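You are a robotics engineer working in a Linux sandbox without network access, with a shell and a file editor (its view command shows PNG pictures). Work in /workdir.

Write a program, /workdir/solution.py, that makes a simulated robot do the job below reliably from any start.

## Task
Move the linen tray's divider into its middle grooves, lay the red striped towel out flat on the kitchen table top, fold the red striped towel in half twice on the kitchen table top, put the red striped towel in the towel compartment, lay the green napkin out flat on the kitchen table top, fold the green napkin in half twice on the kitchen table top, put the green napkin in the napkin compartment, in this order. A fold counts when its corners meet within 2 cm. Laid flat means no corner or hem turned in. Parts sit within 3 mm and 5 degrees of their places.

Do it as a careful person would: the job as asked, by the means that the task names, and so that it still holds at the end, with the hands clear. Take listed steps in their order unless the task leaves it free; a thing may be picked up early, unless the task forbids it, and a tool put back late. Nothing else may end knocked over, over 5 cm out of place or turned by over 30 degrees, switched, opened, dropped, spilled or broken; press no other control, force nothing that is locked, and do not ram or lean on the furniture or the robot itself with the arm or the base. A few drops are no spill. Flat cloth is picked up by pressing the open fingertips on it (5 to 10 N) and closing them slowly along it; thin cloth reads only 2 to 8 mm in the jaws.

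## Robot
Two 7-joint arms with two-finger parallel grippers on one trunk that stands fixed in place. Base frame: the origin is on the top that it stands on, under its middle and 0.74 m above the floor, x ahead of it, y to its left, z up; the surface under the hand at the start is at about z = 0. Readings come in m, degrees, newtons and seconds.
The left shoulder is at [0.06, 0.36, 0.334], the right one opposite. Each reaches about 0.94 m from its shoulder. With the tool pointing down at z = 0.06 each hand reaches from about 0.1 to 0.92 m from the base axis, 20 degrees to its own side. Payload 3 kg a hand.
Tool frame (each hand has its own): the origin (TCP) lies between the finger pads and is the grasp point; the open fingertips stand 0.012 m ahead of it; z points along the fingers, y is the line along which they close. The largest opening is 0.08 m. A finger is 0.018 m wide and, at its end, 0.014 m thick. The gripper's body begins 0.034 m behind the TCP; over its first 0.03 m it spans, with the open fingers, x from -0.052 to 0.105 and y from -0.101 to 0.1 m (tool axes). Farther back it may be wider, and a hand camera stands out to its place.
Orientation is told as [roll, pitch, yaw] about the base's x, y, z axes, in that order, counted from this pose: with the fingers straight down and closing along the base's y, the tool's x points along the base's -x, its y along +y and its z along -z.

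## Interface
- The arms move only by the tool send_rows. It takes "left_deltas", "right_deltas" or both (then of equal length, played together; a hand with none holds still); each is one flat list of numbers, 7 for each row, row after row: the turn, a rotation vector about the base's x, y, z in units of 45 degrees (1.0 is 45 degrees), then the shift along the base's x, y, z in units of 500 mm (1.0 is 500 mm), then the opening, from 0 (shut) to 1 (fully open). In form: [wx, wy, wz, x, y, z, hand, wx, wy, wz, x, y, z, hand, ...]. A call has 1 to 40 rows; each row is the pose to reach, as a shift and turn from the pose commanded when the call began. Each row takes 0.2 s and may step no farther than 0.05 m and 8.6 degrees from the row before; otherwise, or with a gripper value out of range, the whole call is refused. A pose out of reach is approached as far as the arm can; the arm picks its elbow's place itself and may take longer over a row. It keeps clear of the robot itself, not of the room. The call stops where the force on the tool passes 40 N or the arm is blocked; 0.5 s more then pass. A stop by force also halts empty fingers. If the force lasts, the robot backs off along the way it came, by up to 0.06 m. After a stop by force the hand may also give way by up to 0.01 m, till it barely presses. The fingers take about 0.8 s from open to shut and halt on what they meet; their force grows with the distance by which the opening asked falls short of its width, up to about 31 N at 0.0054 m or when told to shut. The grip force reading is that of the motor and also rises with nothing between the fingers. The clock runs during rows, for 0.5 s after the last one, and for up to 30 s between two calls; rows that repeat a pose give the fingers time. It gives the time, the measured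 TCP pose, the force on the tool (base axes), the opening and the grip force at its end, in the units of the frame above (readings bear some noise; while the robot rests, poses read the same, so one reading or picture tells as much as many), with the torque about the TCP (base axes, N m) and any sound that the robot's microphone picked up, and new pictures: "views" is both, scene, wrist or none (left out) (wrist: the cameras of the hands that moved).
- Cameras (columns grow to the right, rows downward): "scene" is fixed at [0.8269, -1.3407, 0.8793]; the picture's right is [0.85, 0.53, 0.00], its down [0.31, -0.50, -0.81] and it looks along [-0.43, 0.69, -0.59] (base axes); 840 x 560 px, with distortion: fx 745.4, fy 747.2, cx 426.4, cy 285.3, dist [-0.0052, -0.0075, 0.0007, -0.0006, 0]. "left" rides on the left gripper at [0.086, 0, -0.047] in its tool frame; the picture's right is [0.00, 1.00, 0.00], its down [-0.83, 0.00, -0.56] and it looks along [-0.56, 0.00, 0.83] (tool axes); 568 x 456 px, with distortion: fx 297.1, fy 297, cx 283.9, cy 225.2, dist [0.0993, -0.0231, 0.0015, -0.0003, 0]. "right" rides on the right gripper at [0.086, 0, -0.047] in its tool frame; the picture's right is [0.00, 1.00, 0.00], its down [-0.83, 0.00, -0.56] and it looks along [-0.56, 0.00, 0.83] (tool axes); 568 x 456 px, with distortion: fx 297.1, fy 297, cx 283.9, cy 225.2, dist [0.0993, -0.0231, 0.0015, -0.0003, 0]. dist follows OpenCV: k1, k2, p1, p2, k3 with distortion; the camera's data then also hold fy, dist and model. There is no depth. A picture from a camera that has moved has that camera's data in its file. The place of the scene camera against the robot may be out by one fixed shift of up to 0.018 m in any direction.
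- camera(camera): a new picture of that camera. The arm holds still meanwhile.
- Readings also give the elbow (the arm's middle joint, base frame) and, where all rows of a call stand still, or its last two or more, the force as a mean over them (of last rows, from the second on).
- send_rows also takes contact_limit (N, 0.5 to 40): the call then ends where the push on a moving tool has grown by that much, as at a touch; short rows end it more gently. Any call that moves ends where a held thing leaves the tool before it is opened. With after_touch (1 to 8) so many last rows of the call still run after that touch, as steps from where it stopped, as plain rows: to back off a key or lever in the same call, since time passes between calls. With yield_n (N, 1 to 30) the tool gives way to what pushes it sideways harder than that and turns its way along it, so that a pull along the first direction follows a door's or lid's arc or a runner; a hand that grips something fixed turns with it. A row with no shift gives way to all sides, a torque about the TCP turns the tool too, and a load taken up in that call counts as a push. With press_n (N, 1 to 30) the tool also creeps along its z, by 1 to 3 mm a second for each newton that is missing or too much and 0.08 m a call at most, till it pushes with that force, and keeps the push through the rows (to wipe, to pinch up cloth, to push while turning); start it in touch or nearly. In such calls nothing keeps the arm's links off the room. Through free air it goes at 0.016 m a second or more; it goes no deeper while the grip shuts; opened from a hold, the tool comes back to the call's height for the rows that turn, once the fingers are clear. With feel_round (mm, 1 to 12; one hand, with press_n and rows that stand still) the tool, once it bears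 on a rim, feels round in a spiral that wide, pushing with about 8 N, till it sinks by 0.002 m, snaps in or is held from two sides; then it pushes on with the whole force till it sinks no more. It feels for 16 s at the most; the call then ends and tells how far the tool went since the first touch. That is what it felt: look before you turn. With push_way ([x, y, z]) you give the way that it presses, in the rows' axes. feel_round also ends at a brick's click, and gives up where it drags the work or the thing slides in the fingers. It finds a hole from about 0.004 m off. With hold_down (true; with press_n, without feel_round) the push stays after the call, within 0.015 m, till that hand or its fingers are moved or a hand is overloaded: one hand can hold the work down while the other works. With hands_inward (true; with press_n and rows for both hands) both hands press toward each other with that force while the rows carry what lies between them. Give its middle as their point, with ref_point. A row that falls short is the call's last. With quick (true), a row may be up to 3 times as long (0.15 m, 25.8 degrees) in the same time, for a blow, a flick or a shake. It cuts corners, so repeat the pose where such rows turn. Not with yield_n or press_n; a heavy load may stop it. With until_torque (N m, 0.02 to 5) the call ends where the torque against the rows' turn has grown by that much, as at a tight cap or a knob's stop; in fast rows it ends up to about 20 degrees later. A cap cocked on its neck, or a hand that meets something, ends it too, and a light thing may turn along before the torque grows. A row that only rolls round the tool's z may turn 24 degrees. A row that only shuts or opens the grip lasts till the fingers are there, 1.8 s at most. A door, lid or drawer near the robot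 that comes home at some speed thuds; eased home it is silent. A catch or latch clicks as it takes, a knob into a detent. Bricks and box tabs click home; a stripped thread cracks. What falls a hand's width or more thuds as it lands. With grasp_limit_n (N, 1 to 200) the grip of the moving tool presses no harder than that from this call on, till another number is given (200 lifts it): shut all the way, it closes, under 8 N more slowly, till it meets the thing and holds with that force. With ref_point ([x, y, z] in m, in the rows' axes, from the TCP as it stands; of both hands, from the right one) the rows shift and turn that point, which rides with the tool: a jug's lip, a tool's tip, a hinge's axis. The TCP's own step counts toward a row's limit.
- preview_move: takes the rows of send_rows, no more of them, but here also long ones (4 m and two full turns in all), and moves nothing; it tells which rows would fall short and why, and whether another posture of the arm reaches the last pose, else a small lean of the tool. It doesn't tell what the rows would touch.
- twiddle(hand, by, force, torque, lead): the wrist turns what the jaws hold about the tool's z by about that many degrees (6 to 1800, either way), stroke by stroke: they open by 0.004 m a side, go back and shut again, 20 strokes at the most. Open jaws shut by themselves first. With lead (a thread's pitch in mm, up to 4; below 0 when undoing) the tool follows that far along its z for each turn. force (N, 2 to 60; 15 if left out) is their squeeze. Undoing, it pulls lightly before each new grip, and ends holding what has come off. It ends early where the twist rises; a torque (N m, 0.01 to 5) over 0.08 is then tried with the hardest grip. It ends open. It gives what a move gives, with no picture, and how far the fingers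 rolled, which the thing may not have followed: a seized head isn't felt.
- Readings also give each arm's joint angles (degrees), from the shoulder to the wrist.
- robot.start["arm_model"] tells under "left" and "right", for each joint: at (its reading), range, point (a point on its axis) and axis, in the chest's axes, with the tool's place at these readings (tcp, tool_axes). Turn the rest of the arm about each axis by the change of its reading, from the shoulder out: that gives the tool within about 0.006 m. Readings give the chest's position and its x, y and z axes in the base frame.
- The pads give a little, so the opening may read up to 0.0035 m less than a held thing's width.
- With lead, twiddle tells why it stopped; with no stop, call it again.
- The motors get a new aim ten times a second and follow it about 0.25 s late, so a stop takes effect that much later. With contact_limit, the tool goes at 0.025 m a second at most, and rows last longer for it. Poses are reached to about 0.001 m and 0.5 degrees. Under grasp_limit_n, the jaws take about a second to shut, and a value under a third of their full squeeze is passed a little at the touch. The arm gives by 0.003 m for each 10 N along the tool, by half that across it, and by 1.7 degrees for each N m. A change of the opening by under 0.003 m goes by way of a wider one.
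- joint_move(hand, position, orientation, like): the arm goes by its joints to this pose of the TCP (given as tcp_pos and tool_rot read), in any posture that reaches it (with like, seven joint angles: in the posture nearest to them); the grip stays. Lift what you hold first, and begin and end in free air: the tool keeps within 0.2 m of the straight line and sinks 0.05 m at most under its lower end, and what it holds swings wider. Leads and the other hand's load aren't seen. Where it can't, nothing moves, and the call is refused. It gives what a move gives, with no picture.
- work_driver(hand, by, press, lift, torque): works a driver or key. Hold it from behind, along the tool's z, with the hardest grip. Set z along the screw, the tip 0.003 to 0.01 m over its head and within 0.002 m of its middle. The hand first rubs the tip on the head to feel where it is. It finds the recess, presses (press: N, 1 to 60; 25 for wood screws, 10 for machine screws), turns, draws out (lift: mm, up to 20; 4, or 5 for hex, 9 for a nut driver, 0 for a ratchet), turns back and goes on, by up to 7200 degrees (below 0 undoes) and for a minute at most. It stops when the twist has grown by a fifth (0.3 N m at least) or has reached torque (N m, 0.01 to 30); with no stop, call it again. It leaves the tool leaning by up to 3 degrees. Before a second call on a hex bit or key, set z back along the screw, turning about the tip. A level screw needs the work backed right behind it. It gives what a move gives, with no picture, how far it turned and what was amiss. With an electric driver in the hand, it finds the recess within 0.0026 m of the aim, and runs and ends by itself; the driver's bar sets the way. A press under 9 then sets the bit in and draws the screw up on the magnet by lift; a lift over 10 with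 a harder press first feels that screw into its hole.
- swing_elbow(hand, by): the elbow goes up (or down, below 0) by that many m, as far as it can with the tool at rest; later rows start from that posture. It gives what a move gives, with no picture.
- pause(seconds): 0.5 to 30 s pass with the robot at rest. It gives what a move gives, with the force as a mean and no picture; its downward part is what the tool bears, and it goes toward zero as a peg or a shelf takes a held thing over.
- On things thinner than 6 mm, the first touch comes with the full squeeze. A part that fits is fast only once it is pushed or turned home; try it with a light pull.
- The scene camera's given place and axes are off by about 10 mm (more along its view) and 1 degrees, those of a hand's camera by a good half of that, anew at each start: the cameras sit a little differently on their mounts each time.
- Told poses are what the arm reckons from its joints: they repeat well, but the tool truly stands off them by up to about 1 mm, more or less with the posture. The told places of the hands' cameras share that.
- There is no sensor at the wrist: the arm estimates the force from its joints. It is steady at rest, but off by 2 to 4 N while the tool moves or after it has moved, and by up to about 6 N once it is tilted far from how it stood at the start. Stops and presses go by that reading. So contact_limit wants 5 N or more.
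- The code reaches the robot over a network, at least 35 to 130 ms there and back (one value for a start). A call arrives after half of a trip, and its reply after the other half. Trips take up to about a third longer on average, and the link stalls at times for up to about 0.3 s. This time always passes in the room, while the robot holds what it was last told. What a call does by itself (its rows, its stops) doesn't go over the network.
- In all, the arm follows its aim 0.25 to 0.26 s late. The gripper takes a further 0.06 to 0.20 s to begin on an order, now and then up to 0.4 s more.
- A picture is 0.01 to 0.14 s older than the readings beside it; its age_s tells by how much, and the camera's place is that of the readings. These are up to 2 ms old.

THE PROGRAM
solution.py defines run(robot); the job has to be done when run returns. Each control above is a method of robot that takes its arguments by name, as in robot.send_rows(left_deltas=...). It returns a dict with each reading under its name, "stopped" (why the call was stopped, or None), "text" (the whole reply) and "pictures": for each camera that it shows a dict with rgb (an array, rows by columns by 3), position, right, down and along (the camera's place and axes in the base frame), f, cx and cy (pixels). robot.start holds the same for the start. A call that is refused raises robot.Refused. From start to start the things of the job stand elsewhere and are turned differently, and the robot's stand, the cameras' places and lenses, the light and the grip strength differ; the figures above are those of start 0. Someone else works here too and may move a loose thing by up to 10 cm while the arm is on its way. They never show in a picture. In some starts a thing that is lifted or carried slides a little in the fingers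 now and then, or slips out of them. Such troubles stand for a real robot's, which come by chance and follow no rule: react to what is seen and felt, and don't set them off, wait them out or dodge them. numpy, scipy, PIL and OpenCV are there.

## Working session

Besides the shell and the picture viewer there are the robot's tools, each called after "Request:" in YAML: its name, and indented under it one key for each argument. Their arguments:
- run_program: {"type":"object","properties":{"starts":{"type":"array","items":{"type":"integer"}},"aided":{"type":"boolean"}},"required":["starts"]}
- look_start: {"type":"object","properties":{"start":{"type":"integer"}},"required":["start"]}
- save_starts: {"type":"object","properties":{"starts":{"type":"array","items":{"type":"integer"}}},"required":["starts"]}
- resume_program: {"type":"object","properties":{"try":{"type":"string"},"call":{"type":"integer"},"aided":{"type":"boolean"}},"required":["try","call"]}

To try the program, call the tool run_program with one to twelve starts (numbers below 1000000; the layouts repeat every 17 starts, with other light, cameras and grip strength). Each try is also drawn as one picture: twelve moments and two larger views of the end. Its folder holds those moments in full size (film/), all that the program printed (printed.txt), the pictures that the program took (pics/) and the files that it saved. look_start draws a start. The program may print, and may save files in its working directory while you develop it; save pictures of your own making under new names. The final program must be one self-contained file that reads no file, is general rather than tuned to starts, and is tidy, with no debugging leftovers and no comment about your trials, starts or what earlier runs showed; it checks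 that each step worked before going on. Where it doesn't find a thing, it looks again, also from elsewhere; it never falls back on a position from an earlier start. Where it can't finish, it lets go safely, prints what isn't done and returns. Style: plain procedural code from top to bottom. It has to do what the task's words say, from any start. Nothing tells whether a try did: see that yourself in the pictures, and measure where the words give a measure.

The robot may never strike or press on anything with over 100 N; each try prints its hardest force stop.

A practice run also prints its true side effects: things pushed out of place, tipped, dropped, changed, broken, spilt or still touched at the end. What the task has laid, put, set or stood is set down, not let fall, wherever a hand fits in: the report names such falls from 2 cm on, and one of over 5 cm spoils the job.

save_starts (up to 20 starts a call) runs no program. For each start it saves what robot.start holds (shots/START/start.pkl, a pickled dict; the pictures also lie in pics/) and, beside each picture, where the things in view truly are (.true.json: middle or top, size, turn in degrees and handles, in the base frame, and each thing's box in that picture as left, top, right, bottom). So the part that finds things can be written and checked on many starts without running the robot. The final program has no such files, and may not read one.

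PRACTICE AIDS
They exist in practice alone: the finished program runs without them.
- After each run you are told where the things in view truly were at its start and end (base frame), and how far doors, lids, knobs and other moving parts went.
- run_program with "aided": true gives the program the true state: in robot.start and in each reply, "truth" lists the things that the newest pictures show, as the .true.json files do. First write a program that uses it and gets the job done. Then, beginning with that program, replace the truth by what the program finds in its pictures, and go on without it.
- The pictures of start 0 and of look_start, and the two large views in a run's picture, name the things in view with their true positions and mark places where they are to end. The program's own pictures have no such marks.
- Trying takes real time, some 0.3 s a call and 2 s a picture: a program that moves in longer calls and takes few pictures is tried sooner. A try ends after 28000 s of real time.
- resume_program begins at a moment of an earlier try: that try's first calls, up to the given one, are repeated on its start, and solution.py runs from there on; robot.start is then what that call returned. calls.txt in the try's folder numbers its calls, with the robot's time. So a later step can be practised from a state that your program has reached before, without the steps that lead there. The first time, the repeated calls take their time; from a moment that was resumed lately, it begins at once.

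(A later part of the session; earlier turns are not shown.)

```bash
cd /workdir; cat src/e_spread.py
```

```text
# ---------------------------------------------------------------- laying a cloth out

SIZE = {'towel': (0.43, 0.315), 'napkin': (0.322, 0.322)}
INSET = 0.02  # how far from an edge's end a hand takes it
TILT = 8  # by how much hands that work abreast lean toward each other


def hem_beside(shape, index, side, distance):
    """The outline's point at a distance from one of its points, the way into the cloth there, and how crooked it is."""
    line = shape['outline']
    steps = side * np.arange(int(distance / MM) - 25, int(distance / MM) + 16)
    middle, direction, scatter = line_through(line[(index + steps) % len(line)])
    stray = abs((line[index] - middle) @ across(direction))
    return line[(index + steps[25]) % len(line)], side * across(direction), scatter / 0.002 + stray / 0.012


def crosswise(shape, points, along):
    """Whether the cloth's stripes, which follow its long hems, run across a direction at the given places."""
    if shape['stripes'] is None:
        return False
    return np.mean(np.abs(wrap(lookup(shape, shape['stripes'], points) - heading(along), 180)) > 30)


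def corner_grips(shape, corners):
    """Ways to take a cloth at a corner, each as its flaw, the point of the edge, the way into the cloth and the hand's yaw.

    A hem is better than the very tip, which may stay curled after the pinch.
    """
    grips = []
    for corner in corners:
        edges = corner['back'], corner['ahead']
        grips.append((corner['flaw'] + 3, corner['at'], unit(sum(edges)), None))
        narrow = max(0, PINCH / np.tan(np.radians(corner['angle'])))
        for along, side in (edges, edges[::-1]) if 55 < corner['angle'] < 150 else ():
            edge, inward = corner['at'] + (0.017 + narrow) * along, unit(side - (side @ along) * along)
            flaw = corner['flaw'] + narrow / 0.03 + 0.7 * crosswise(shape, edge + 0.025 * (inward + along), along)
            grips.append((flaw, edge, inward, heading(along)))
    return grips


def grips_beside(shape, corners):
    """Ways to take a cloth a little beside a corner."""
    beside = [(corner['flaw'], side, *hem_beside(shape, corner['index'], side, 0.055)) for corner in corners for side in (-1, 1)]
    return [(flaw + crooked - 1.5, edge, inward, heading(inward) - 90 * side) for flaw, side, edge, inward, crooked in beside]


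def outer_grips(shape, centre):
    """Ways to take a cloth anywhere on its outline, the farther from a centre the better."""
    grips = []
    for index in range(0, len(shape['outline']), 15):
        edge, inward, crooked = hem_beside(shape, index, 1, 0.025)
        if not lookup(shape, shape['unseen'], edge):
            grips.append((gap(edge, centre), edge, inward))
    farthest = max([distance for distance, _, _ in grips], default=0)
    return [(7 + 50 * (farthest - distance), edge, inward, None) for distance, edge, inward in grips]


def best_grip(hands, grips):
    """The hand and the pinch for the best of the grips that is in reach and has not been tried in vain."""
    for flaw, edge, inward, yaw in sorted(grips, key=lambda g: g[0]):
        for hand in hands:
            spot = pinch_at(hand, edge, inward, yaw) or pinch_at(hand, edge, inward)
            if spot and all(gap(spot[0], old) > 0.015 for old in S['tried']):
                log('edge spot', flaw, 'tip' if yaw is None else 'hem', hand, spot[0], spot[1], yaw)
                return hand, spot
    return None, None


def pick_up(hand, cloth, shape, spot):
    """Pinch the cloth and raise it a little; returns whether it holds."""
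    S['tried'].append(spot[0])
    if pinch(cloth, shape, **{hand: spot}):
        go(hand, way(tcp(hand) + 0.04 * UP), step=0.015)
        squeeze_fully(hand)
    if not holding(hand):
        let_go([hand])
    return holding(hand)


def lookout(hand):
    """From where a hand watches the cloth hang from the other one."""
    return viewpoint(at(bench() + [0.02, -0.05 + 0.4 * SIDE[hand]], 0.42), -90 * SIDE[hand], 62)


def hang_up(hand, cloth):
    """Lift the cloth by one hand and bring it over the bench; returns how far down it hangs."""
    other, height = OTHER[hand], np.hypot(*SIZE[cloth]) + 0.08
    go(other, lookout(other))
    out = away_from_shoulder(hand, 0.42)
    path = [way(at(out, 0.25)), way(at(out, height))]
    if out[1] < -0.25 and hand == 'right':
        path = [way(at(out, 0.25)), way((0.40, -0.6, height - 0.03), 0), way((0.46, -0.25, height), 30)]
    S['last seen'][cloth] = [bench()]
    go(hand, *path, way(at(bench() + [0.02, -0.05], height), -60 * SIDE[hand]), ease=5)
    squeeze_fully(hand)
    rest(1.0)
    lowest = hanging_end(picture(other, 'rough'), cloth, tcp(hand))
    log('HANG', lowest and height - lowest, st(hand), truth(cloth)[0])
    if not holding(hand):
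        raise Trouble(f'the {cloth} slipped out')
    return 0.2 if lowest is None else height - lowest


def take_far_end(hand, cloth, length, keep):
    """Lower the hanging cloth onto the bench, drawing it toward the hand's own side; the other hand pinches its far end."""
    side, other = SIDE[hand], OTHER[hand]
    x, y = bench() + [0.02, -0.035 - (0.055 if keep else 0.095) * side]
    path = [(-0.03, length + 0.03), (0.07, length - 0.04)]
    path += [(0.34, max(length - 0.26, 0.13))] if keep else [(0.22, max(length - 0.17, 0.03)), (0.235, 0.025)]
    go(hand, *[way((x, y + side * ahead, z)) for ahead, z in path], step=0.03, ease=3)
    near_end = tcp(hand)[:2]
    if not keep:
        let_go([hand])
        go(hand, way(at(near_end, 0.15)), lookout(hand))
    S['tried'] = []
    for attempt in range(3):
        go(other, viewpoint((x - 0.02, y - side * 0.14, 0.32), 75 * side, 25))
        shape = see_cloth(picture(other, 'trail'), cloth, (x - 0.2, x + 0.2, *sorted([y - side * 0.2, y + side * 0.22])))
        if shape is None or keep != holding(hand):
            break
        tip = np.min(side * shape['outline'][:, 1])
        corners = [{**c, 'flaw': c['flaw'] + 40 * max(0, side * c['at'][1] - tip)} for c in shape['corners'] if side * c['at'][1] < tip + 0.05]
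        grips = corner_grips(shape, corners) + outer_grips(shape, near_end)
        if keep and other == 'right' and cloth == 'napkin':
            grips += grips_beside(shape, corners)
        _, spot = best_grip([other], [g for g in grips if not keep or gap(g[1], near_end) > 0.22])
        if spot and pick_up(other, cloth, shape, spot):
            return
    raise Trouble(f'the far end of the {cloth} could not be taken')


def take_both_ends(hand, cloth):
    """Pass the cloth from hand to hand, each taking its lowest tip, until they hold it by opposite corners."""
    for turn in range(6):
        length = hang_up(hand, cloth)
        share = length / np.hypot(*SIZE[cloth])
        keep = share > (0.88 if cloth == 'towel' and not turn else 0.78) - 0.02 * turn
        take_far_end(hand, cloth, length, keep)
        if keep:
            return
        hand = OTHER[hand]
    raise Trouble(f'the {cloth} does not hang freely')


def pair(right, direction, span, z):
    """Waypoints for both hands, the left one a span from the right, with their cameras on the outside."""
    return {'right': way(at(right, z), direction), 'left': way(at(right + span * toward(direction), z), direction - 180)}


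def abreast(middle, direction, span, z):
    """Waypoints for both hands on either side of a middle. They lean toward each other, which keeps their wrists apart.

    Close to the right shoulder, both swing toward it.
    """
    tilt = np.interp(span, [0.13, 0.19], [14, TILT])
    right, left = [at(middle + side * span / 2 * toward(direction), z) for side in (-1, 1)]
    swings = [(swing, leaning(direction, tilt - swing) + leaning(180, 0.45 * swing)) for swing in range(0, 27, 2)]
    swing, right_lean = next((s for s in swings if reaches('right', right, s[1])), (0, least_lean('right', right, direction)))
    lean, = between([leaning(direction - 180, tilt)], [leaning(bearing('left', left), tilt + 7)], min(swing / 10, 1))
    leans = (lean + leaning(180, degrees) for degrees in range(0, 25, 2))
    left_lean = next((lean for lean in leans if reaches('left', left, lean)), least_lean('left', left, direction - 180))
    return {'right': way(right, direction, None, right_lean), 'left': way(left, direction - 180, None, left_lean)}


def held_line():
    """The middle, the direction and the length of the line from the right hand to the left."""
    right, left = tcp('right')[:2], tcp('left')[:2]
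    return (right + left) / 2, wrap(heading(left - right)), gap(right, left)


def together(*pairs, **options):
    move(**{hand: [p[hand] for p in pairs] for hand in HANDS}, **options)


def lay_diagonal(cloth):
    """Stretch the cloth between the hands and draw it in over the table's front edge; the right hand lets go."""
    front, diagonal = S['table']['front'], np.hypot(*SIZE[cloth])
    span = max(min(gap(tcp('left'), tcp('right')), 0.7 * diagonal) - 0.02, 0.24)
    together(pair(np.array([front - 0.13, 0.1]), 90, span, 0.30), ease=3)
    span = pull_taut(span, diagonal + 0.02) - 0.005
    direction = 70 if cloth == 'towel' else 62
    end = np.array([front - 0.36, S['table']['left'] - 0.38])
    together(*[pair(np.array([front + 0.05, end[1] - 0.05]), 90, span, z) for z in (0.30, 0.09)], ease=3)
    laid = pair(end, direction, span, 0.05)
    together(laid, step=0.028)
    move(right=[way(at(end, 0.02))], left=[way(laid['left'][0] - 0.02 * UP, lean=leaning(direction - 180, 12))])
    let_go(['right'])
    return end


def take_next_corner(cloth, dropped):
    """The right hand takes the corner that lies a long hem away from the one in the left hand."""
    length = SIZE[cloth][0]
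    for attempt in range(3):
        go('right', way(at(tcp('right'), 0.15)), viewpoint(at(bench() - [0.13, 0.14], 0.42), 0, 22))
        shape = see_cloth(picture('right', 'diag'), cloth, box_round(bench(), 0.3))
        if shape is None or not holding('left'):
            break
        diagonal = unit(tcp('left')[:2] - dropped)
        held, choices = tcp('left')[:2] + 0.02 * diagonal, []
        for corner in shape['corners']:
            to_held, misfit = unit(held - corner['at']), abs(gap(held, corner['at']) / length - 0.98)
            along, side = sorted([corner['back'], corner['ahead']], key=lambda edge: -edge @ to_held)
            inward = unit(side - (side @ along) * along)
            spot = pinch_at('right', corner['at'] + INSET * along, inward, heading(inward) + 90 * np.sign(across(inward) @ along))
            log('  corner', corner['at'], corner['flaw'], misfit, along @ to_held, (corner['at'] - held) @ across(diagonal), bool(spot))
            if spot and misfit < 0.25 and abs((corner['at'] - held) @ across(diagonal)) > 0.1 and gap(spot[0][:2], tcp('left')[:2]) > 0.2:
                choices.append((corner['flaw'] + 15 * misfit + 5 * (1 - along @ to_held), spot))
        flaw, spot = min(choices, key=lambda choice: choice[0], default=(np.inf, None))
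        log('NEXT', flaw, truth(cloth))
        if flaw > 6:
            break
        if pinch(cloth, shape, right=spot):
            return
        let_go(['right'])
    raise Trouble(f'no second corner of the {cloth} could be taken')


def straight_edges(shape, least):
    """The straight stretches of the outline that are at least so long, counterclockwise, each as its two ends."""
    line = shape['outline']
    ends = cv2.approxPolyDP((line / MM).astype(np.float32), 11, True)[:, 0] * MM
    ends = np.sort([np.argmin(np.linalg.norm(line - p, axis=1)) for p in ends])
    edges = []
    for k, first in enumerate(ends):
        for skip in (1, 2):
            points = np.roll(line, -first, 0)[:(ends[(k + skip) % len(ends)] - first) % len(line) + 1]
            if gap(points[0], points[-1]) > least and line_through(points)[2] < 0.007:
                edges.append(points)
    return edges


def open_hem(shape, cloth):
    """The best long hem on the cloth's far or right side: its flaw, whether it is the far one, and the pinches near its ends."""
    hems = []
    for points in straight_edges(shape, 0.7 * SIZE[cloth][0]):
        _, along, scatter = line_through(points)
        far, share = heading(along) > 45, gap(points[0], points[-1]) / SIZE[cloth][0]
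        flaw, spots = scatter / 0.004 + 10 * abs(share - 1) + 6 * crosswise(shape, points + 0.035 * across(along), along), {}
        if not -30 < heading(along) < 155 or share > 1.1:
            continue
        for hand, run, yaw in (('right', points, heading(along)), ('left', points[::-1], heading(along) - 180)):
            corner = min([c['flaw'] for c in shape['corners'] if gap(c['at'], run[0]) < 0.015] + [2.0])
            edge = run[np.argmax(np.linalg.norm(run - run[0], axis=1) > (INSET if corner < 1.5 else 1.5 * INSET))]
            spots[hand] = pinch_at(hand, edge, across(along), yaw, 0 if far else TILT)
            flaw += corner
        log('  hem', points[[0, -1]], far, share, flaw, [bool(s) for s in spots.values()])
        if flaw < 8 and all(spots.values()) and gap(spots['left'][0], spots['right'][0]) > 0.16 + 0.07 * abs(along[0]):
            hems.append((flaw, far, spots))
    hem = min(hems, key=lambda hem: hem[0] + 1.5 * (hem[1] and S['laid outward'] > 0), default=None)
    log('HEM', *(hem[:2] if hem else (np.inf, None)))
    return hem


def middle_line(cloth):
    """The y of the middle of a cloth that is laid out on the bench."""
    return S['table']['left'] - max(SIZE[cloth][0] / 2 + 0.025, 0.22)


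def hold_up(cloth):
    """Lift the cloth by both ends of a hem and pull that taut; returns the span between the hands."""
    length, depth = SIZE[cloth]
    middle, direction, span = held_line()
    span, goal = min(span, length - 2 * INSET) - 0.015, np.array([S['table']['front'] - 0.16, middle_line(cloth)])
    S['last seen'][cloth] = [bench()]
    move(step=0.02, **{hand: [leaned(hand, at(tcp(hand) + 0.008 * unit(tcp(OTHER[hand]) - tcp(hand)), 0.07), None, None, S['aim'][hand][1])]
                       for hand in HANDS})
    for hand in HANDS:
        squeeze_fully(hand)
    together(*[abreast(*between((middle, direction, span, 0.07), (goal, 90, span, depth + 0.05), share)) for share in (1 / 3, 2 / 3, 1)], ease=3)
    return pull_taut(span, length + 0.01)


def hem_at(cloth, span, x, z):
    return pair(np.array([x, middle_line(cloth) - span / 2]), 90, span, z)


def draw_in(cloth, span):
    """Lay the cloth that both hands hold by a hem by drawing it in over the table's front edge."""
    front, depth = S['table']['front'], SIZE[cloth][1]
    near = front + 0.02 - depth
    together(*[hem_at(cloth, span, front + 0.05, z) for z in (depth + 0.03, 0.08)], ease=3)
    log('hung', truth(cloth))
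    together(*[hem_at(cloth, span, x, z) for x, z in ((front - 0.06, 0.06), (near + 0.03, 0.045), (near, 0.025))], step=0.025)
    let_go(HANDS)
    S['laid outward'] = 0


def lay_outward(cloth, span):
    """Lay the cloth that both hands hold by a hem away from the robot, letting go past the table's edge, where the pinch falls open."""
    end, depth = S['table']['front'] + 0.008, SIZE[cloth][1]
    together(hem_at(cloth, span, end - depth - 0.005, depth + 0.015), ease=4)
    rest(0.5)
    picture('right', 'out'); log('OUT', st('left'), truth(cloth))
    together(*[hem_at(cloth, span, x, z) for x, z in ((end - depth + 0.06, depth - 0.03), (end - 0.02, 0.04), (end, 0.02))], step=0.022)
    let_go(HANDS)
    S['laid outward'] += 1


def lay_by_hem(cloth, shape, flaw, far, spots):
    """Lay the cloth again by an open hem. A hem with a fault is drawn in, so that it hangs free the next time."""
    if not pinch(cloth, shape, **spots):
        raise Trouble('a pinch missed')
    span = hold_up(cloth)
    faulty = span < SIZE[cloth][0] - 0.075 or (far and S['laid outward'] >= (1 if flaw > 2.5 else 2))
    (draw_in if faulty else lay_outward)(cloth, span)


def slide_spots(shape, cloth):
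    """For an open cloth that hangs over the table's front edge: where each hand presses on it and how far it slides."""
    fit, (length, depth), front = rectangle_of(shape), SIZE[cloth], S['table']['front']
    right, _, _, left = quad = fit['quad']
    if over_table(quad, 0.001).all() or abs(gap(right, left) - length) > 0.035 or fit['missing'][[0, 3]].max() > 0.025 or fit['stray'] > 0.03:
        return None
    along, inset, slides = unit(left - right), np.array([0.028, gap(right, left) / 2 - 0.06]), {}
    middle = (left + right) / 2
    goal = np.array([front - 0.012 - depth, np.clip(middle_line(cloth), middle[1] - 0.02, middle[1] + 0.02)])
    for hand, yaw, opening, lean in (('right', 90, 0.02, np.zeros(2)), ('left', 0, 0.05, leaning(180, 20))):
        p = middle - inset[0] * across(along) + SIDE[hand] * inset[1] * along
        q = goal + inset * [1, SIDE[hand]]
        lean = lean if hand == 'left' else least_lean(hand, at(min(p, q, key=lambda r: r[1]), PINCH_Z), yaw)
        slides[hand] = way(at(p, PINCH_Z), yaw, opening, lean), at(q - p, 0)
    return slides if all(shift[0] < 0.005 for _, shift in slides.values()) and abs(along[0]) < 0.3 else None


def slide_back(cloth, shape, slides):
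    """Press the fingertips on the cloth behind its near hem and slide it fully onto the table."""
    spots = {hand: spot for hand, (spot, _) in slides.items()}
    approach(cloth, shape, spots)
    touch_down(spots)
    goals = {hand: tcp(hand) + shift for hand, (_, shift) in slides.items()}
    for _ in range(4):
        rows = int(max(gap(tcp(hand)[:2], goals[hand][:2]) for hand in HANDS) / 0.01) + 2
        shares = np.r_[0, 0, np.linspace(0, 1, rows), 1]
        sliding = {hand: [(tcp(hand) + share * at(goals[hand] - tcp(hand), 0), *here(hand)[1:]) for share in shares] for hand in HANDS}
        if not play(sliding, press_n=6, push_way=[0, 0, -1]):
            break
    log('SLID', [s for _, s in slides.values()], st('left'), st('right'))
    lift_off(HANDS, 0.04)


def fetch(cloth, shape):
    """Bring a cloth that offers no edge to the right hand onto the bench, by a pinch anywhere on it."""
    depth = cv2.distanceTransform(shape['mask'].astype(np.uint8), cv2.DIST_L2, 5)[::12, ::12] * MM
    points = grid(shape['box'], PINCH_Z)[::12, ::12]
    for p in points[depth > 0.01][np.argsort(-depth[depth > 0.01])]:
        tray = S['tray']
        along, sideways = (p[:2] - tray['middle']) @ tray['along'], (p[:2] - tray['middle']) @ across(tray['along'])
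        if over_tray(p, 0.045):
            p = p + (TRAY_FLOOR + 0.01) * UP
            if not (0.062 < abs(along) < 0.18 and abs(sideways) < 0.08):
                continue
        for hand in HANDS:
            for yaw in heading(tray['along']) + np.array([0, 180, 90, -90]):
                yaw = easy_yaw(hand, p, yaw)
                if over_table(p, 0.03) and can_press(hand, p, yaw, (0, 0)) and all(gap(p, old) > 0.02 for old in S['tried']):
                    S['tried'].append(p)
                    log('FETCH', hand, p, yaw)
                    station(**{hand: way(at(p, 0.25), yaw, PINCH)})
                    if pinch(cloth, shape, **{hand: way(p, yaw, PINCH, (0, 0))}):
                        go(hand, way(tcp(hand) + 0.04 * UP), step=0.015)
                    set_down(cloth)
                    return
    S['tried'] = []


def unfurl(cloth, shape):
    """Take a heap up, find two neighbouring corners of it and lay it out by them."""
    hand, spot = best_grip(['right', 'left'] if shape['middle'][1] > -0.1 else ['right'],
                           corner_grips(shape, shape['corners']) + outer_grips(shape, shape['middle']))
    if spot is None:
        return fetch(cloth, shape)
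    if shape['middle'][1] > -0.25:
        station(**{OTHER[hand]: lookout(OTHER[hand]), hand: way(at(bench() + [0, 0.1 if hand == 'left' else -0.35], 0.26), spot[1], spot[3])})
    if pick_up(hand, cloth, shape, spot):
        take_both_ends(hand, cloth)
        S['tried'] = []
        take_next_corner(cloth, lay_diagonal(cloth))
        draw_in(cloth, hold_up(cloth))


def set_down(cloth):
    """Bring whatever the hands still hold down on the bench and open them."""
    holders = sorted((hand for hand in HANDS if holding(hand)), key=lambda hand: tcp(hand)[2])
    low = all(tcp(hand)[2] < 0.03 and over_table(tcp(hand), 0.01) and not over_tray(tcp(hand)) for hand in holders)
    carrier = None if low else holders[-1]
    idle = [hand for hand in HANDS if hand != carrier and S['aim'][hand][2] < 0.02]
    if idle:
        let_go(idle, 0.03)
    if not carrier and gap(tcp('left'), tcp('right')) < 0.25:
        part_hands()
    if carrier:
        rise([OTHER[carrier]], 0.2)
        go(OTHER[carrier], PARKED[OTHER[carrier]])
        S['last seen'][cloth] = [bench()]
        go(carrier, way(at(tcp(carrier), 0.25)), way(at(tcp(carrier), 0.55)), way(at(bench() + [0.02, 0.04], 0.55), -60 * SIDE[carrier]),
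           way(at(bench() + [0.02, 0.04], 0.4)), way(at(bench() + [0, -0.12], 0.025)), ease=3)
        let_go([carrier])
```

```bash
cd /workdir; cat src/f_fold.py src/z_dev.py; cat build.sh; ls dev; nproc
```

```text
# ---------------------------------------------------------------- folding and putting away

BOTH_LAYERS = 0.0032  # the least that the jaws read on four thicknesses of cloth
JAMMED = 0.009  # from this reading on, cloth stands crosswise in the jaws


def folds_shown(shape, cloth):
    """0 for a cloth that lies flat and square to the table, 1 or 2 for one neatly folded so often, else None."""
    fit, (length, depth) = rectangle_of(shape), SIZE[cloth]
    log('RECT', fit['quad'], fit['missing'], fit['stray'], fit['length'], fit['depth'], shape['area'], truth(cloth))
    if shape['cut'] or fit['missing'].max() > 0.012 or fit['stray'] > 0.012:
        return None
    for folds, size in enumerate([(length, depth), (length / 2, depth), (length / 2, depth / 2)]):
        misfit = np.array(size) - [fit['length'], fit['depth']]
        if misfit.min() > -0.012 and misfit.max() < 0.009 + 0.003 * folds and over_table(fit['quad'], -0.012 if folds else -0.004).all():
            return folds
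    return None


def spots_abreast(right, left, opening):
    """The pinches at two places, closing across the line between them; None if they are out of reach."""
    ways = abreast((right + left) / 2, wrap(heading(left - right)), gap(right, left), PINCH_Z)
    ways = {hand: (*w[:3], opening) for hand, w in ways.items()}
    return ways if all(can_press(hand, *w[:3], -6) and over_table(w[0], 0.003) for hand, w in ways.items()) else None


def crease_spots(shape, folds):
    """The pinches at both ends of the next crease: the first one runs along x, the second along y."""
    quad = np.roll(rectangle_of(shape)['quad'], 1 - folds, 0)
    right, left = (quad[0] + quad[1]) / 2, (quad[2] + quad[3]) / 2
    along, insets = unit(left - right), (0.018, D['inset']) if folds else (0.015, 0.015)
    shift = -0.002 * across(along)
    return spots_abreast(right + shift + insets[0] * along, left + shift - insets[1] * along, PINCH)


def take_both_layers(spots):
    """Take a folded cloth by its middle line. At the open edge a pinch would only get the upper layer.

    So the left hand pinches both layers up at the folded edge; the right one closes loosely on that ridge and runs it out.
    """
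    p, yaw, _, opening = spots['left']
    press_shut({'left': way(p, yaw, opening, leaning(yaw, 15))}, 10)
    if not holding('left'):
        raise Trouble('a pinch missed')
    end, yaw = spots['right'][:2]
    z, lean, along = tcp('left')[2] + 0.002, leaning(yaw, 16), unit(tcp('left')[:2] - end[:2])
    start = tcp('left')[:2] - D['near'] * along
    if D['raise']: lift_off(['left'], D['raise'])
    go('right', way(at(start, z + 0.025), lean=lean), way(at(start, z + 0.004), lean=lean), step=0.025)
    go('right', way(at(start, z), lean=lean))
    picture('right', 'ridge')
    go('right', way(at(start - 0.0075 * along, z), opening=0.008, lean=lean), way(at(start - 0.009 * along, z), lean=lean), step=0.001)
    log('ZIP', jaws('right'), truth(D['cloth'])[0])
    go('right', way(at(end, z), lean=lean), step=0.008)
    grip(['right'], 0)
    squeeze_fully('right')
    picture('right', 'two'); log('TWO', jaws('right'), jaws('left'), truth(D['cloth'])[0])
    if not BOTH_LAYERS < jaws('right') < JAMMED:
        raise Trouble('the fingers did not get both layers')


def check_hold(cloth):
    if not all(holding(hand) for hand in HANDS):
        raise Trouble(f'the {cloth} is not in both hands')


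def leave_crease():
    """Open both hands a little and take them away, the left one first."""
    play({hand: [here(hand, 0.02)] * 2 for hand in HANDS})
    move(step=0.015, **{hand: [way(tcp(hand) + 0.035 * UP, lean=S['aim'][hand][1])] for hand in HANDS})
    part_hands()


def part_hands():
    go('left', way(tcp('left') + [0.01, 0.08, 0.1], lean=S['aim']['left'][1]))


def fold(cloth, shape, folds):
    """Lift the cloth by both ends of its middle line, so that its halves fall together, and draw it down on the table again.

    The first fold is drawn leftward, grazing the table at first; the second in over the table's front edge.
    """
    spots = crease_spots(shape, folds)
    approach(cloth, shape, spots)
    (take_both_layers if folds else press_shut)(spots)
    check_hold(cloth)
    middle, direction, span = held_line()
    half, front, rim = SIZE[cloth][folds] / 2, S['table']['front'], S['tray']['middle'][1] + TRAY_WIDTH / 2
    if folds:
        y, out = rim + 0.138 + span / 2, front + 0.038
        lifted = [((max(middle[0], front - 0.15), y - 0.01), half + 0.03), ((out, y - 0.015), half + 0.03)]
        laid = [((out, y - 0.015), half - 0.055), ((front - 0.05, y), 0.07), ((front - 0.09, y), 0.045), ((front - 0.136, y), D['low'])]
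    else:
        x, end = front - 0.161, rim + 0.114 + half
        lifted = [((x, middle[1] - 0.05), half - 0.02), ((x, middle[1] - 0.1), half + 0.03), ((x, rim + 0.025), half + 0.025)]
        laid = [((x, rim + 0.04), half + 0.004), ((x, rim + 0.11), half - 0.012), ((x, rim + 0.15), half - 0.035), ((x, end - 0.035), 0.04), ((x, end), 0.02)]
    S['last seen'][cloth] = [bench()]
    together(abreast(middle, direction, span, 0.05), *[abreast(p, 90 * folds, span, z) for p, z in lifted], step=0.025, ease=3)
    rest(0.5)
    picture('left', 'hung'); log('FOLD hung', st('left'), st('right'), truth(cloth)[0])
    check_hold(cloth)
    laid = [abreast(p, 90 * folds, span, z) for p, z in laid]
    for pose, share in zip(laid[-3:], (0.5, 1, 1)) if folds else ():
        pose['right'] = way(*pose['right'][:2], lean=pose['right'][2] + leaning(0, share * D['end']))
    together(*laid, step=0.02)
    picture('left', 'laid'); log('FOLD laid', st('left'), st('right'), truth(cloth)[0])
    leave_crease()


def carry_spots(shape):
    """The pinches at both ends of the second crease, with the near fingers beside the cloth."""
    quad = rectangle_of(shape)['quad']
    along = unit(quad[3] - quad[0])
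    right, left = quad[[0, 3]] - 0.012 * across(along)
    return spots_abreast(right + 0.021 * along, left - 0.013 * along, 0.04)


def put_away(cloth, shape):
    """Take the folded cloth by its crease and draw it into its compartment over that one's far side."""
    if 'half' not in S: set_divider()
    find_tray()
    station(left=view_of('left', bench(), 0.3))
    spots, tray, far = carry_spots(shape), S['tray'], S['half'][cloth] > 0
    approach(cloth, shape, spots)
    inward = -across(unit(spots['left'][0] - spots['right'][0]))
    press_shut(spots, 8, 5, at(0.018 * inward, 0))
    picture('left', 'plow'); log('PLOW', jaws('left'), jaws('right'), truth(cloth)[0])
    if not holding('left') or jaws('right') < BOTH_LAYERS:
        raise Trouble('a pinch missed')
    middle, direction, span = held_line()
    length = SIZE[cloth][1] / 2
    side, top, end = (TRAY_LENGTH / 2, TRAY_RIM, (-0.165, 0.054)) if far else (0.0, DIVIDER_TOP, (-0.163, 0.046))
    sideways = 0.0 if far else TRAY_WIDTH / 2 - TRAY_WALL - 0.026 - span / 2
    path = [(0.02, length + 0.11), (0.02, length + top - 0.035), (-0.06, length + top - 0.055), (end[0] + 0.04, top + 0.015), end,
            (end[0] + 0.006, end[1] + 0.03)]
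    path = [abreast(in_tray(tray, side + along, sideways, 0.0)[:2], heading(tray['along']) + 90, span, z) for along, z in path]
    S['last seen'][cloth] = [tray['middle']]
    together(abreast(middle + 0.01 * inward, direction, span, 0.05), abreast(middle + 0.06 * inward, 90, span, length + 0.11), path[0], step=0.028, ease=3)
    rest(0.5)
    picture('left', 'carry'); log('CARRY', st('left'), st('right'), truth(cloth)[0])
    check_hold(cloth)
    together(*path[1:-1], step=0.018)
    picture('left', 'put'); log('PUT', st('left'), st('right'), truth(cloth)[0])
    play({hand: [here(hand, 0.018)] * 2 for hand in HANDS})
    together(path[-1], path[2], step=0.025)
    part_hands()


def stowed(cloth):
    """Whether the cloth lies neatly folded in its compartment."""
    pic = find_tray()
    middle = in_tray(S['tray'], S['half'][cloth] * 0.103, 0.0, 0.0)
    shape = see_cloth(pic, cloth, box_round(middle, 0.15), TRAY_FLOOR + 0.005)
    log('STOWED', truth(cloth))
    return shape is not None and (folds_shown(shape, cloth) == 2 or D['lenient'])


def spread(cloth, shape):
    """The next step toward laying the cloth flat."""
    slides = slide_spots(shape, cloth) if not S['slid'] else None
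    S['slid'] = bool(slides)
    if slides:
        return slide_back(cloth, shape, slides)
    hem = open_hem(shape, cloth) if S['passes'] < 6 and shape['area'] > 0.55 * np.prod(SIZE[cloth]) else None
    S['passes'] = S['passes'] + 1 if hem else 0
    if hem:
        lay_by_hem(cloth, shape, *hem)
    else:
        unfurl(cloth, shape)


def do_cloth(cloth):
    """Look at the cloth and do its next step, until it lies in its compartment. A spoilt step is done afresh."""
    S.update({'tried': [], 'laid outward': 0, 'passes': 0, 'slid': False})
    folded = snags = 0
    for attempt in range(60):
        if S['now']['clock'] > D['until']: return
        try:
            shape = find(cloth)
            folds = folds_shown(shape, cloth) if snags < 3 else None
            log('STATE', folds, folded, S['passes'], truth(cloth)[1])
            folds = dev_lenient(shape, cloth, folds, folded, S['passes']) if snags < 3 else None
            if folds == folded == 2 and carry_spots(shape):
                put_away(cloth, shape)
                if stowed(cloth):
                    return
            elif folds in (0, 1) and folds <= folded and crease_spots(shape, folds):
                folded, S['passes'] = folds + 1, 0
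                fold(cloth, shape, folds)
            else:
                folded = 0
                spread(cloth, shape)
            snags = 0
        except Trouble as trouble:
            log('TROUBLE', trouble, st('left'), st('right'))
            snags += 1
            recover(cloth)
    raise Trouble(f'the {cloth} is not folded and put away')


def recover(cloth):
    for attempt in range(3):
        try:
            return set_down(cloth)
        except Trouble as trouble:
            log('TROUBLE in set_down', trouble, st('left'), st('right'))
    grip(HANDS, PINCH)


def run(robot):
    S.update({'robot': robot, 'now': {k: v for k, v in robot.start.items() if k != 'pictures'}, 'aim': {}, 'wood': {},
              'mount': {hand: np.zeros(6) for hand in HANDS}, 'last seen': {'towel': [], 'napkin': []}})
    for hand in HANDS:
        read_aim(hand, 0, WIDE)
    dev_start(robot)
    try:
        survey()
        find_tray()
        if D['dry']: return dev_dry()
        do_cloth(D['cloth'])
        D['cloth'] = 'towel' if D['cloth'] == 'napkin' else 'napkin'
        do_cloth(D['cloth'])
    except Exception:
        log(traceback.format_exc())


import time, pickle, traceback
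D = {'t0': time.time(), 'n': 0, 'calls': 0, 'truth': None, 'lane': 0}
def log(*a):
    def plain(x):
        if isinstance(x, (np.ndarray, float, np.floating)): return np.round(x, 4).tolist()
        if isinstance(x, (list, tuple)): return [plain(y) for y in x]
        if isinstance(x, dict): return {k: plain(y) for k, y in x.items()}
        return x
    t = ' '.join(str(plain(x)) for x in a)
    if D.get('quiet'): return
    with open('log.txt', 'a') as f: f.write(f"[{time.time()-D['t0']:.0f}s {S['now']['clock']:.1f} c{D['calls']}] {t}\n")
def st(h):
    L = S['now']
    return f"{h[0].upper()} {np.round(L[h+'_tcp_pos'],3).tolist()} {[int(x) for x in L[h+'_tool_rot']]} F{[int(x) for x in L[h+'_contact_force']]} w{L[h+'_gripper_width']} g{L[h+'_grasp_force']:.0f} q{[int(x) for x in L[h+'_joint angles']]}"
def dev_call(reply):
    D['calls'] += 1
    if S['now']['clock'] > D['until'] + 45: raise SystemError('dev clock cap')
    if reply.get('truth'): D['truth'] = reply['truth']
def dev_save(pic, tag):
    D['n'] += 1
    png = cv2.imencode('.png', pic['rgb'][:, :, ::-1])[1]
    keep = {k: v for k, v in S.items() if k not in ('robot', 'now')}
    pickle.dump({'pic': {**pic, 'rgb': None}, 'png': png, 'truth': D['truth'], 'S': keep, 'calls': D['calls'],
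                 'now': {k: v for k, v in S['now'].items() if k not in ('arm_model', 'truth')}}, open(f"s{D['n']:03d}_{pic['hand']}_{tag}.pkl", 'wb'))
def truth(cloth):
    for t in D['truth'] or []:
        if cloth in t['name'] and 'own_corners' in t: return np.array(t['own_corners']), t['lies_open']
    return np.zeros((4, 3)), None
LAYOUTS = [0.3734, 0.3442, 0.3581, 0.4321, 0.4224, 0.4454, 0.4293, 0.3984, 0.3761, 0.4456, 0.3932, 0.3126, 0.3457, 0.4309, 0.3882, 0.3931, 0.3596]
LAYOUTZ = [0.3248, 0.306, 0.3199, 0.3388, 0.314, 0.3119, 0.3562, 0.2675, 0.283, 0.3378, 0.2905, 0.3486, 0.3541, 0.3414, 0.2712, 0.261, 0.2641]
D.update(cloth='towel', lenient=True, until=760, dry=False, inset=0.009, near=0.105, low=0.03, end=0); D['raise'] = 0
def layout(robot):
    p = robot.start['right_tcp_pos']
    return int(np.argmin(np.hypot(np.array(LAYOUTS) - p[0], np.array(LAYOUTZ) - p[2])))
def dev_lenient(shape, cloth, folds, folded, laid):
    if folds is not None or not D['lenient']: return folds
    fit, (L, W) = rectangle_of(shape), SIZE[cloth]
    size = [(L, W), (L / 2, W), (L / 2, W / 2)][folded]
    near = np.abs(np.array(size) - [fit['length'], fit['depth']]).max() < (0.03 if folded else 0.014) and fit['missing'].max() < 0.025 and over_table(fit['quad'], -0.012).all()
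    if near and (folded or laid >= 4):
        log('LENIENT', folded)
        return folded
def dev_start(robot):
    k = layout(robot); j = k // 2
    D.update(lane=k, cloth=['towel', 'napkin'][k % 2], inset=[0.009, 0.006][j in (1, 4)], near=[0.105, 0.097][j in (2, 3)], end=[0, 20][j % 2])
    D['raise'] = [0, 0.008][j in (0, 3, 4)]
    log('lane', {x: D[x] for x in ('lane', 'cloth', 'inset', 'near', 'end', 'raise')})
def dev_rect(x0, x1, y0, y1):
    q = np.array([(x0, y0), (x1, y0), (x1, y1), (x0, y1)])
    return {'outline': evenly(np.concatenate([a + np.linspace(0, 1, 200)[:, None] * (b - a) for a, b in zip(q, np.roll(q, -1, 0))]))}
def dev_dry():
    g = globals(); cloth = D['cloth']; L, W = SIZE[cloth]; y = middle_line(cloth); part = D['lane'] // 2
    g.update(holding=lambda h: S['aim'][h][2] == 0, still_there=lambda *a: True, squeeze_fully=lambda h: None, get_both_layers=lambda s: None,
             picture=(lambda f: lambda h, t='': f(h, t) if t in ('tray', 'div') else None)(picture))
    look = lambda: station(left=viewpoint(at(bench() + [0.085, -0.015], 0.46), 0, 0), right=BESIDE_BENCH)
    look()
    if part == 0: fold(cloth, dev_rect(0.603 - W, 0.603, y - L / 2, y + L / 2), 0)
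    if part == 1: fold(cloth, dev_rect(0.593 - W, 0.593, 0.155, 0.155 + L / 2), 1)
    if part == 2:
        S['half'] = {'towel': 1, 'napkin': -1}; g.update(jaws=lambda h: max(S['now'][h + '_gripper_width'], 0.003)); g.update(find_tray=lambda: None)
        put_away(cloth, dev_rect(0.585 - W / 2, 0.585, 0.153, 0.153 + L / 2))
    look(); log('DONE')
#!/bin/bash
cd /workdir; cat src/[a-z]_*.py > solution.py; python3 -c "import ast;ast.parse(open('solution.py').read())" && python3 -m pyflakes solution.py 2>/dev/null; wc -l solution.py
base.py
c1.py
c2.py
c3.py
cal_test.py
chroma.py
d1.py
dry.py
e1.py
e2.py
e3.py
e4.py
ed.py
exp
f.py
f1.py
f2.py
g.py
k1.py
k2.py
k3.py
k4.py
k5.py
kin.py
l.py
lib.py
mk.py
mont.py
o.py
off.py
p1.py
s.py
see.py
t1.py
w1.py
x1.py
x2.py
x3.py
xb.py
z1.py
z2.py
2
```

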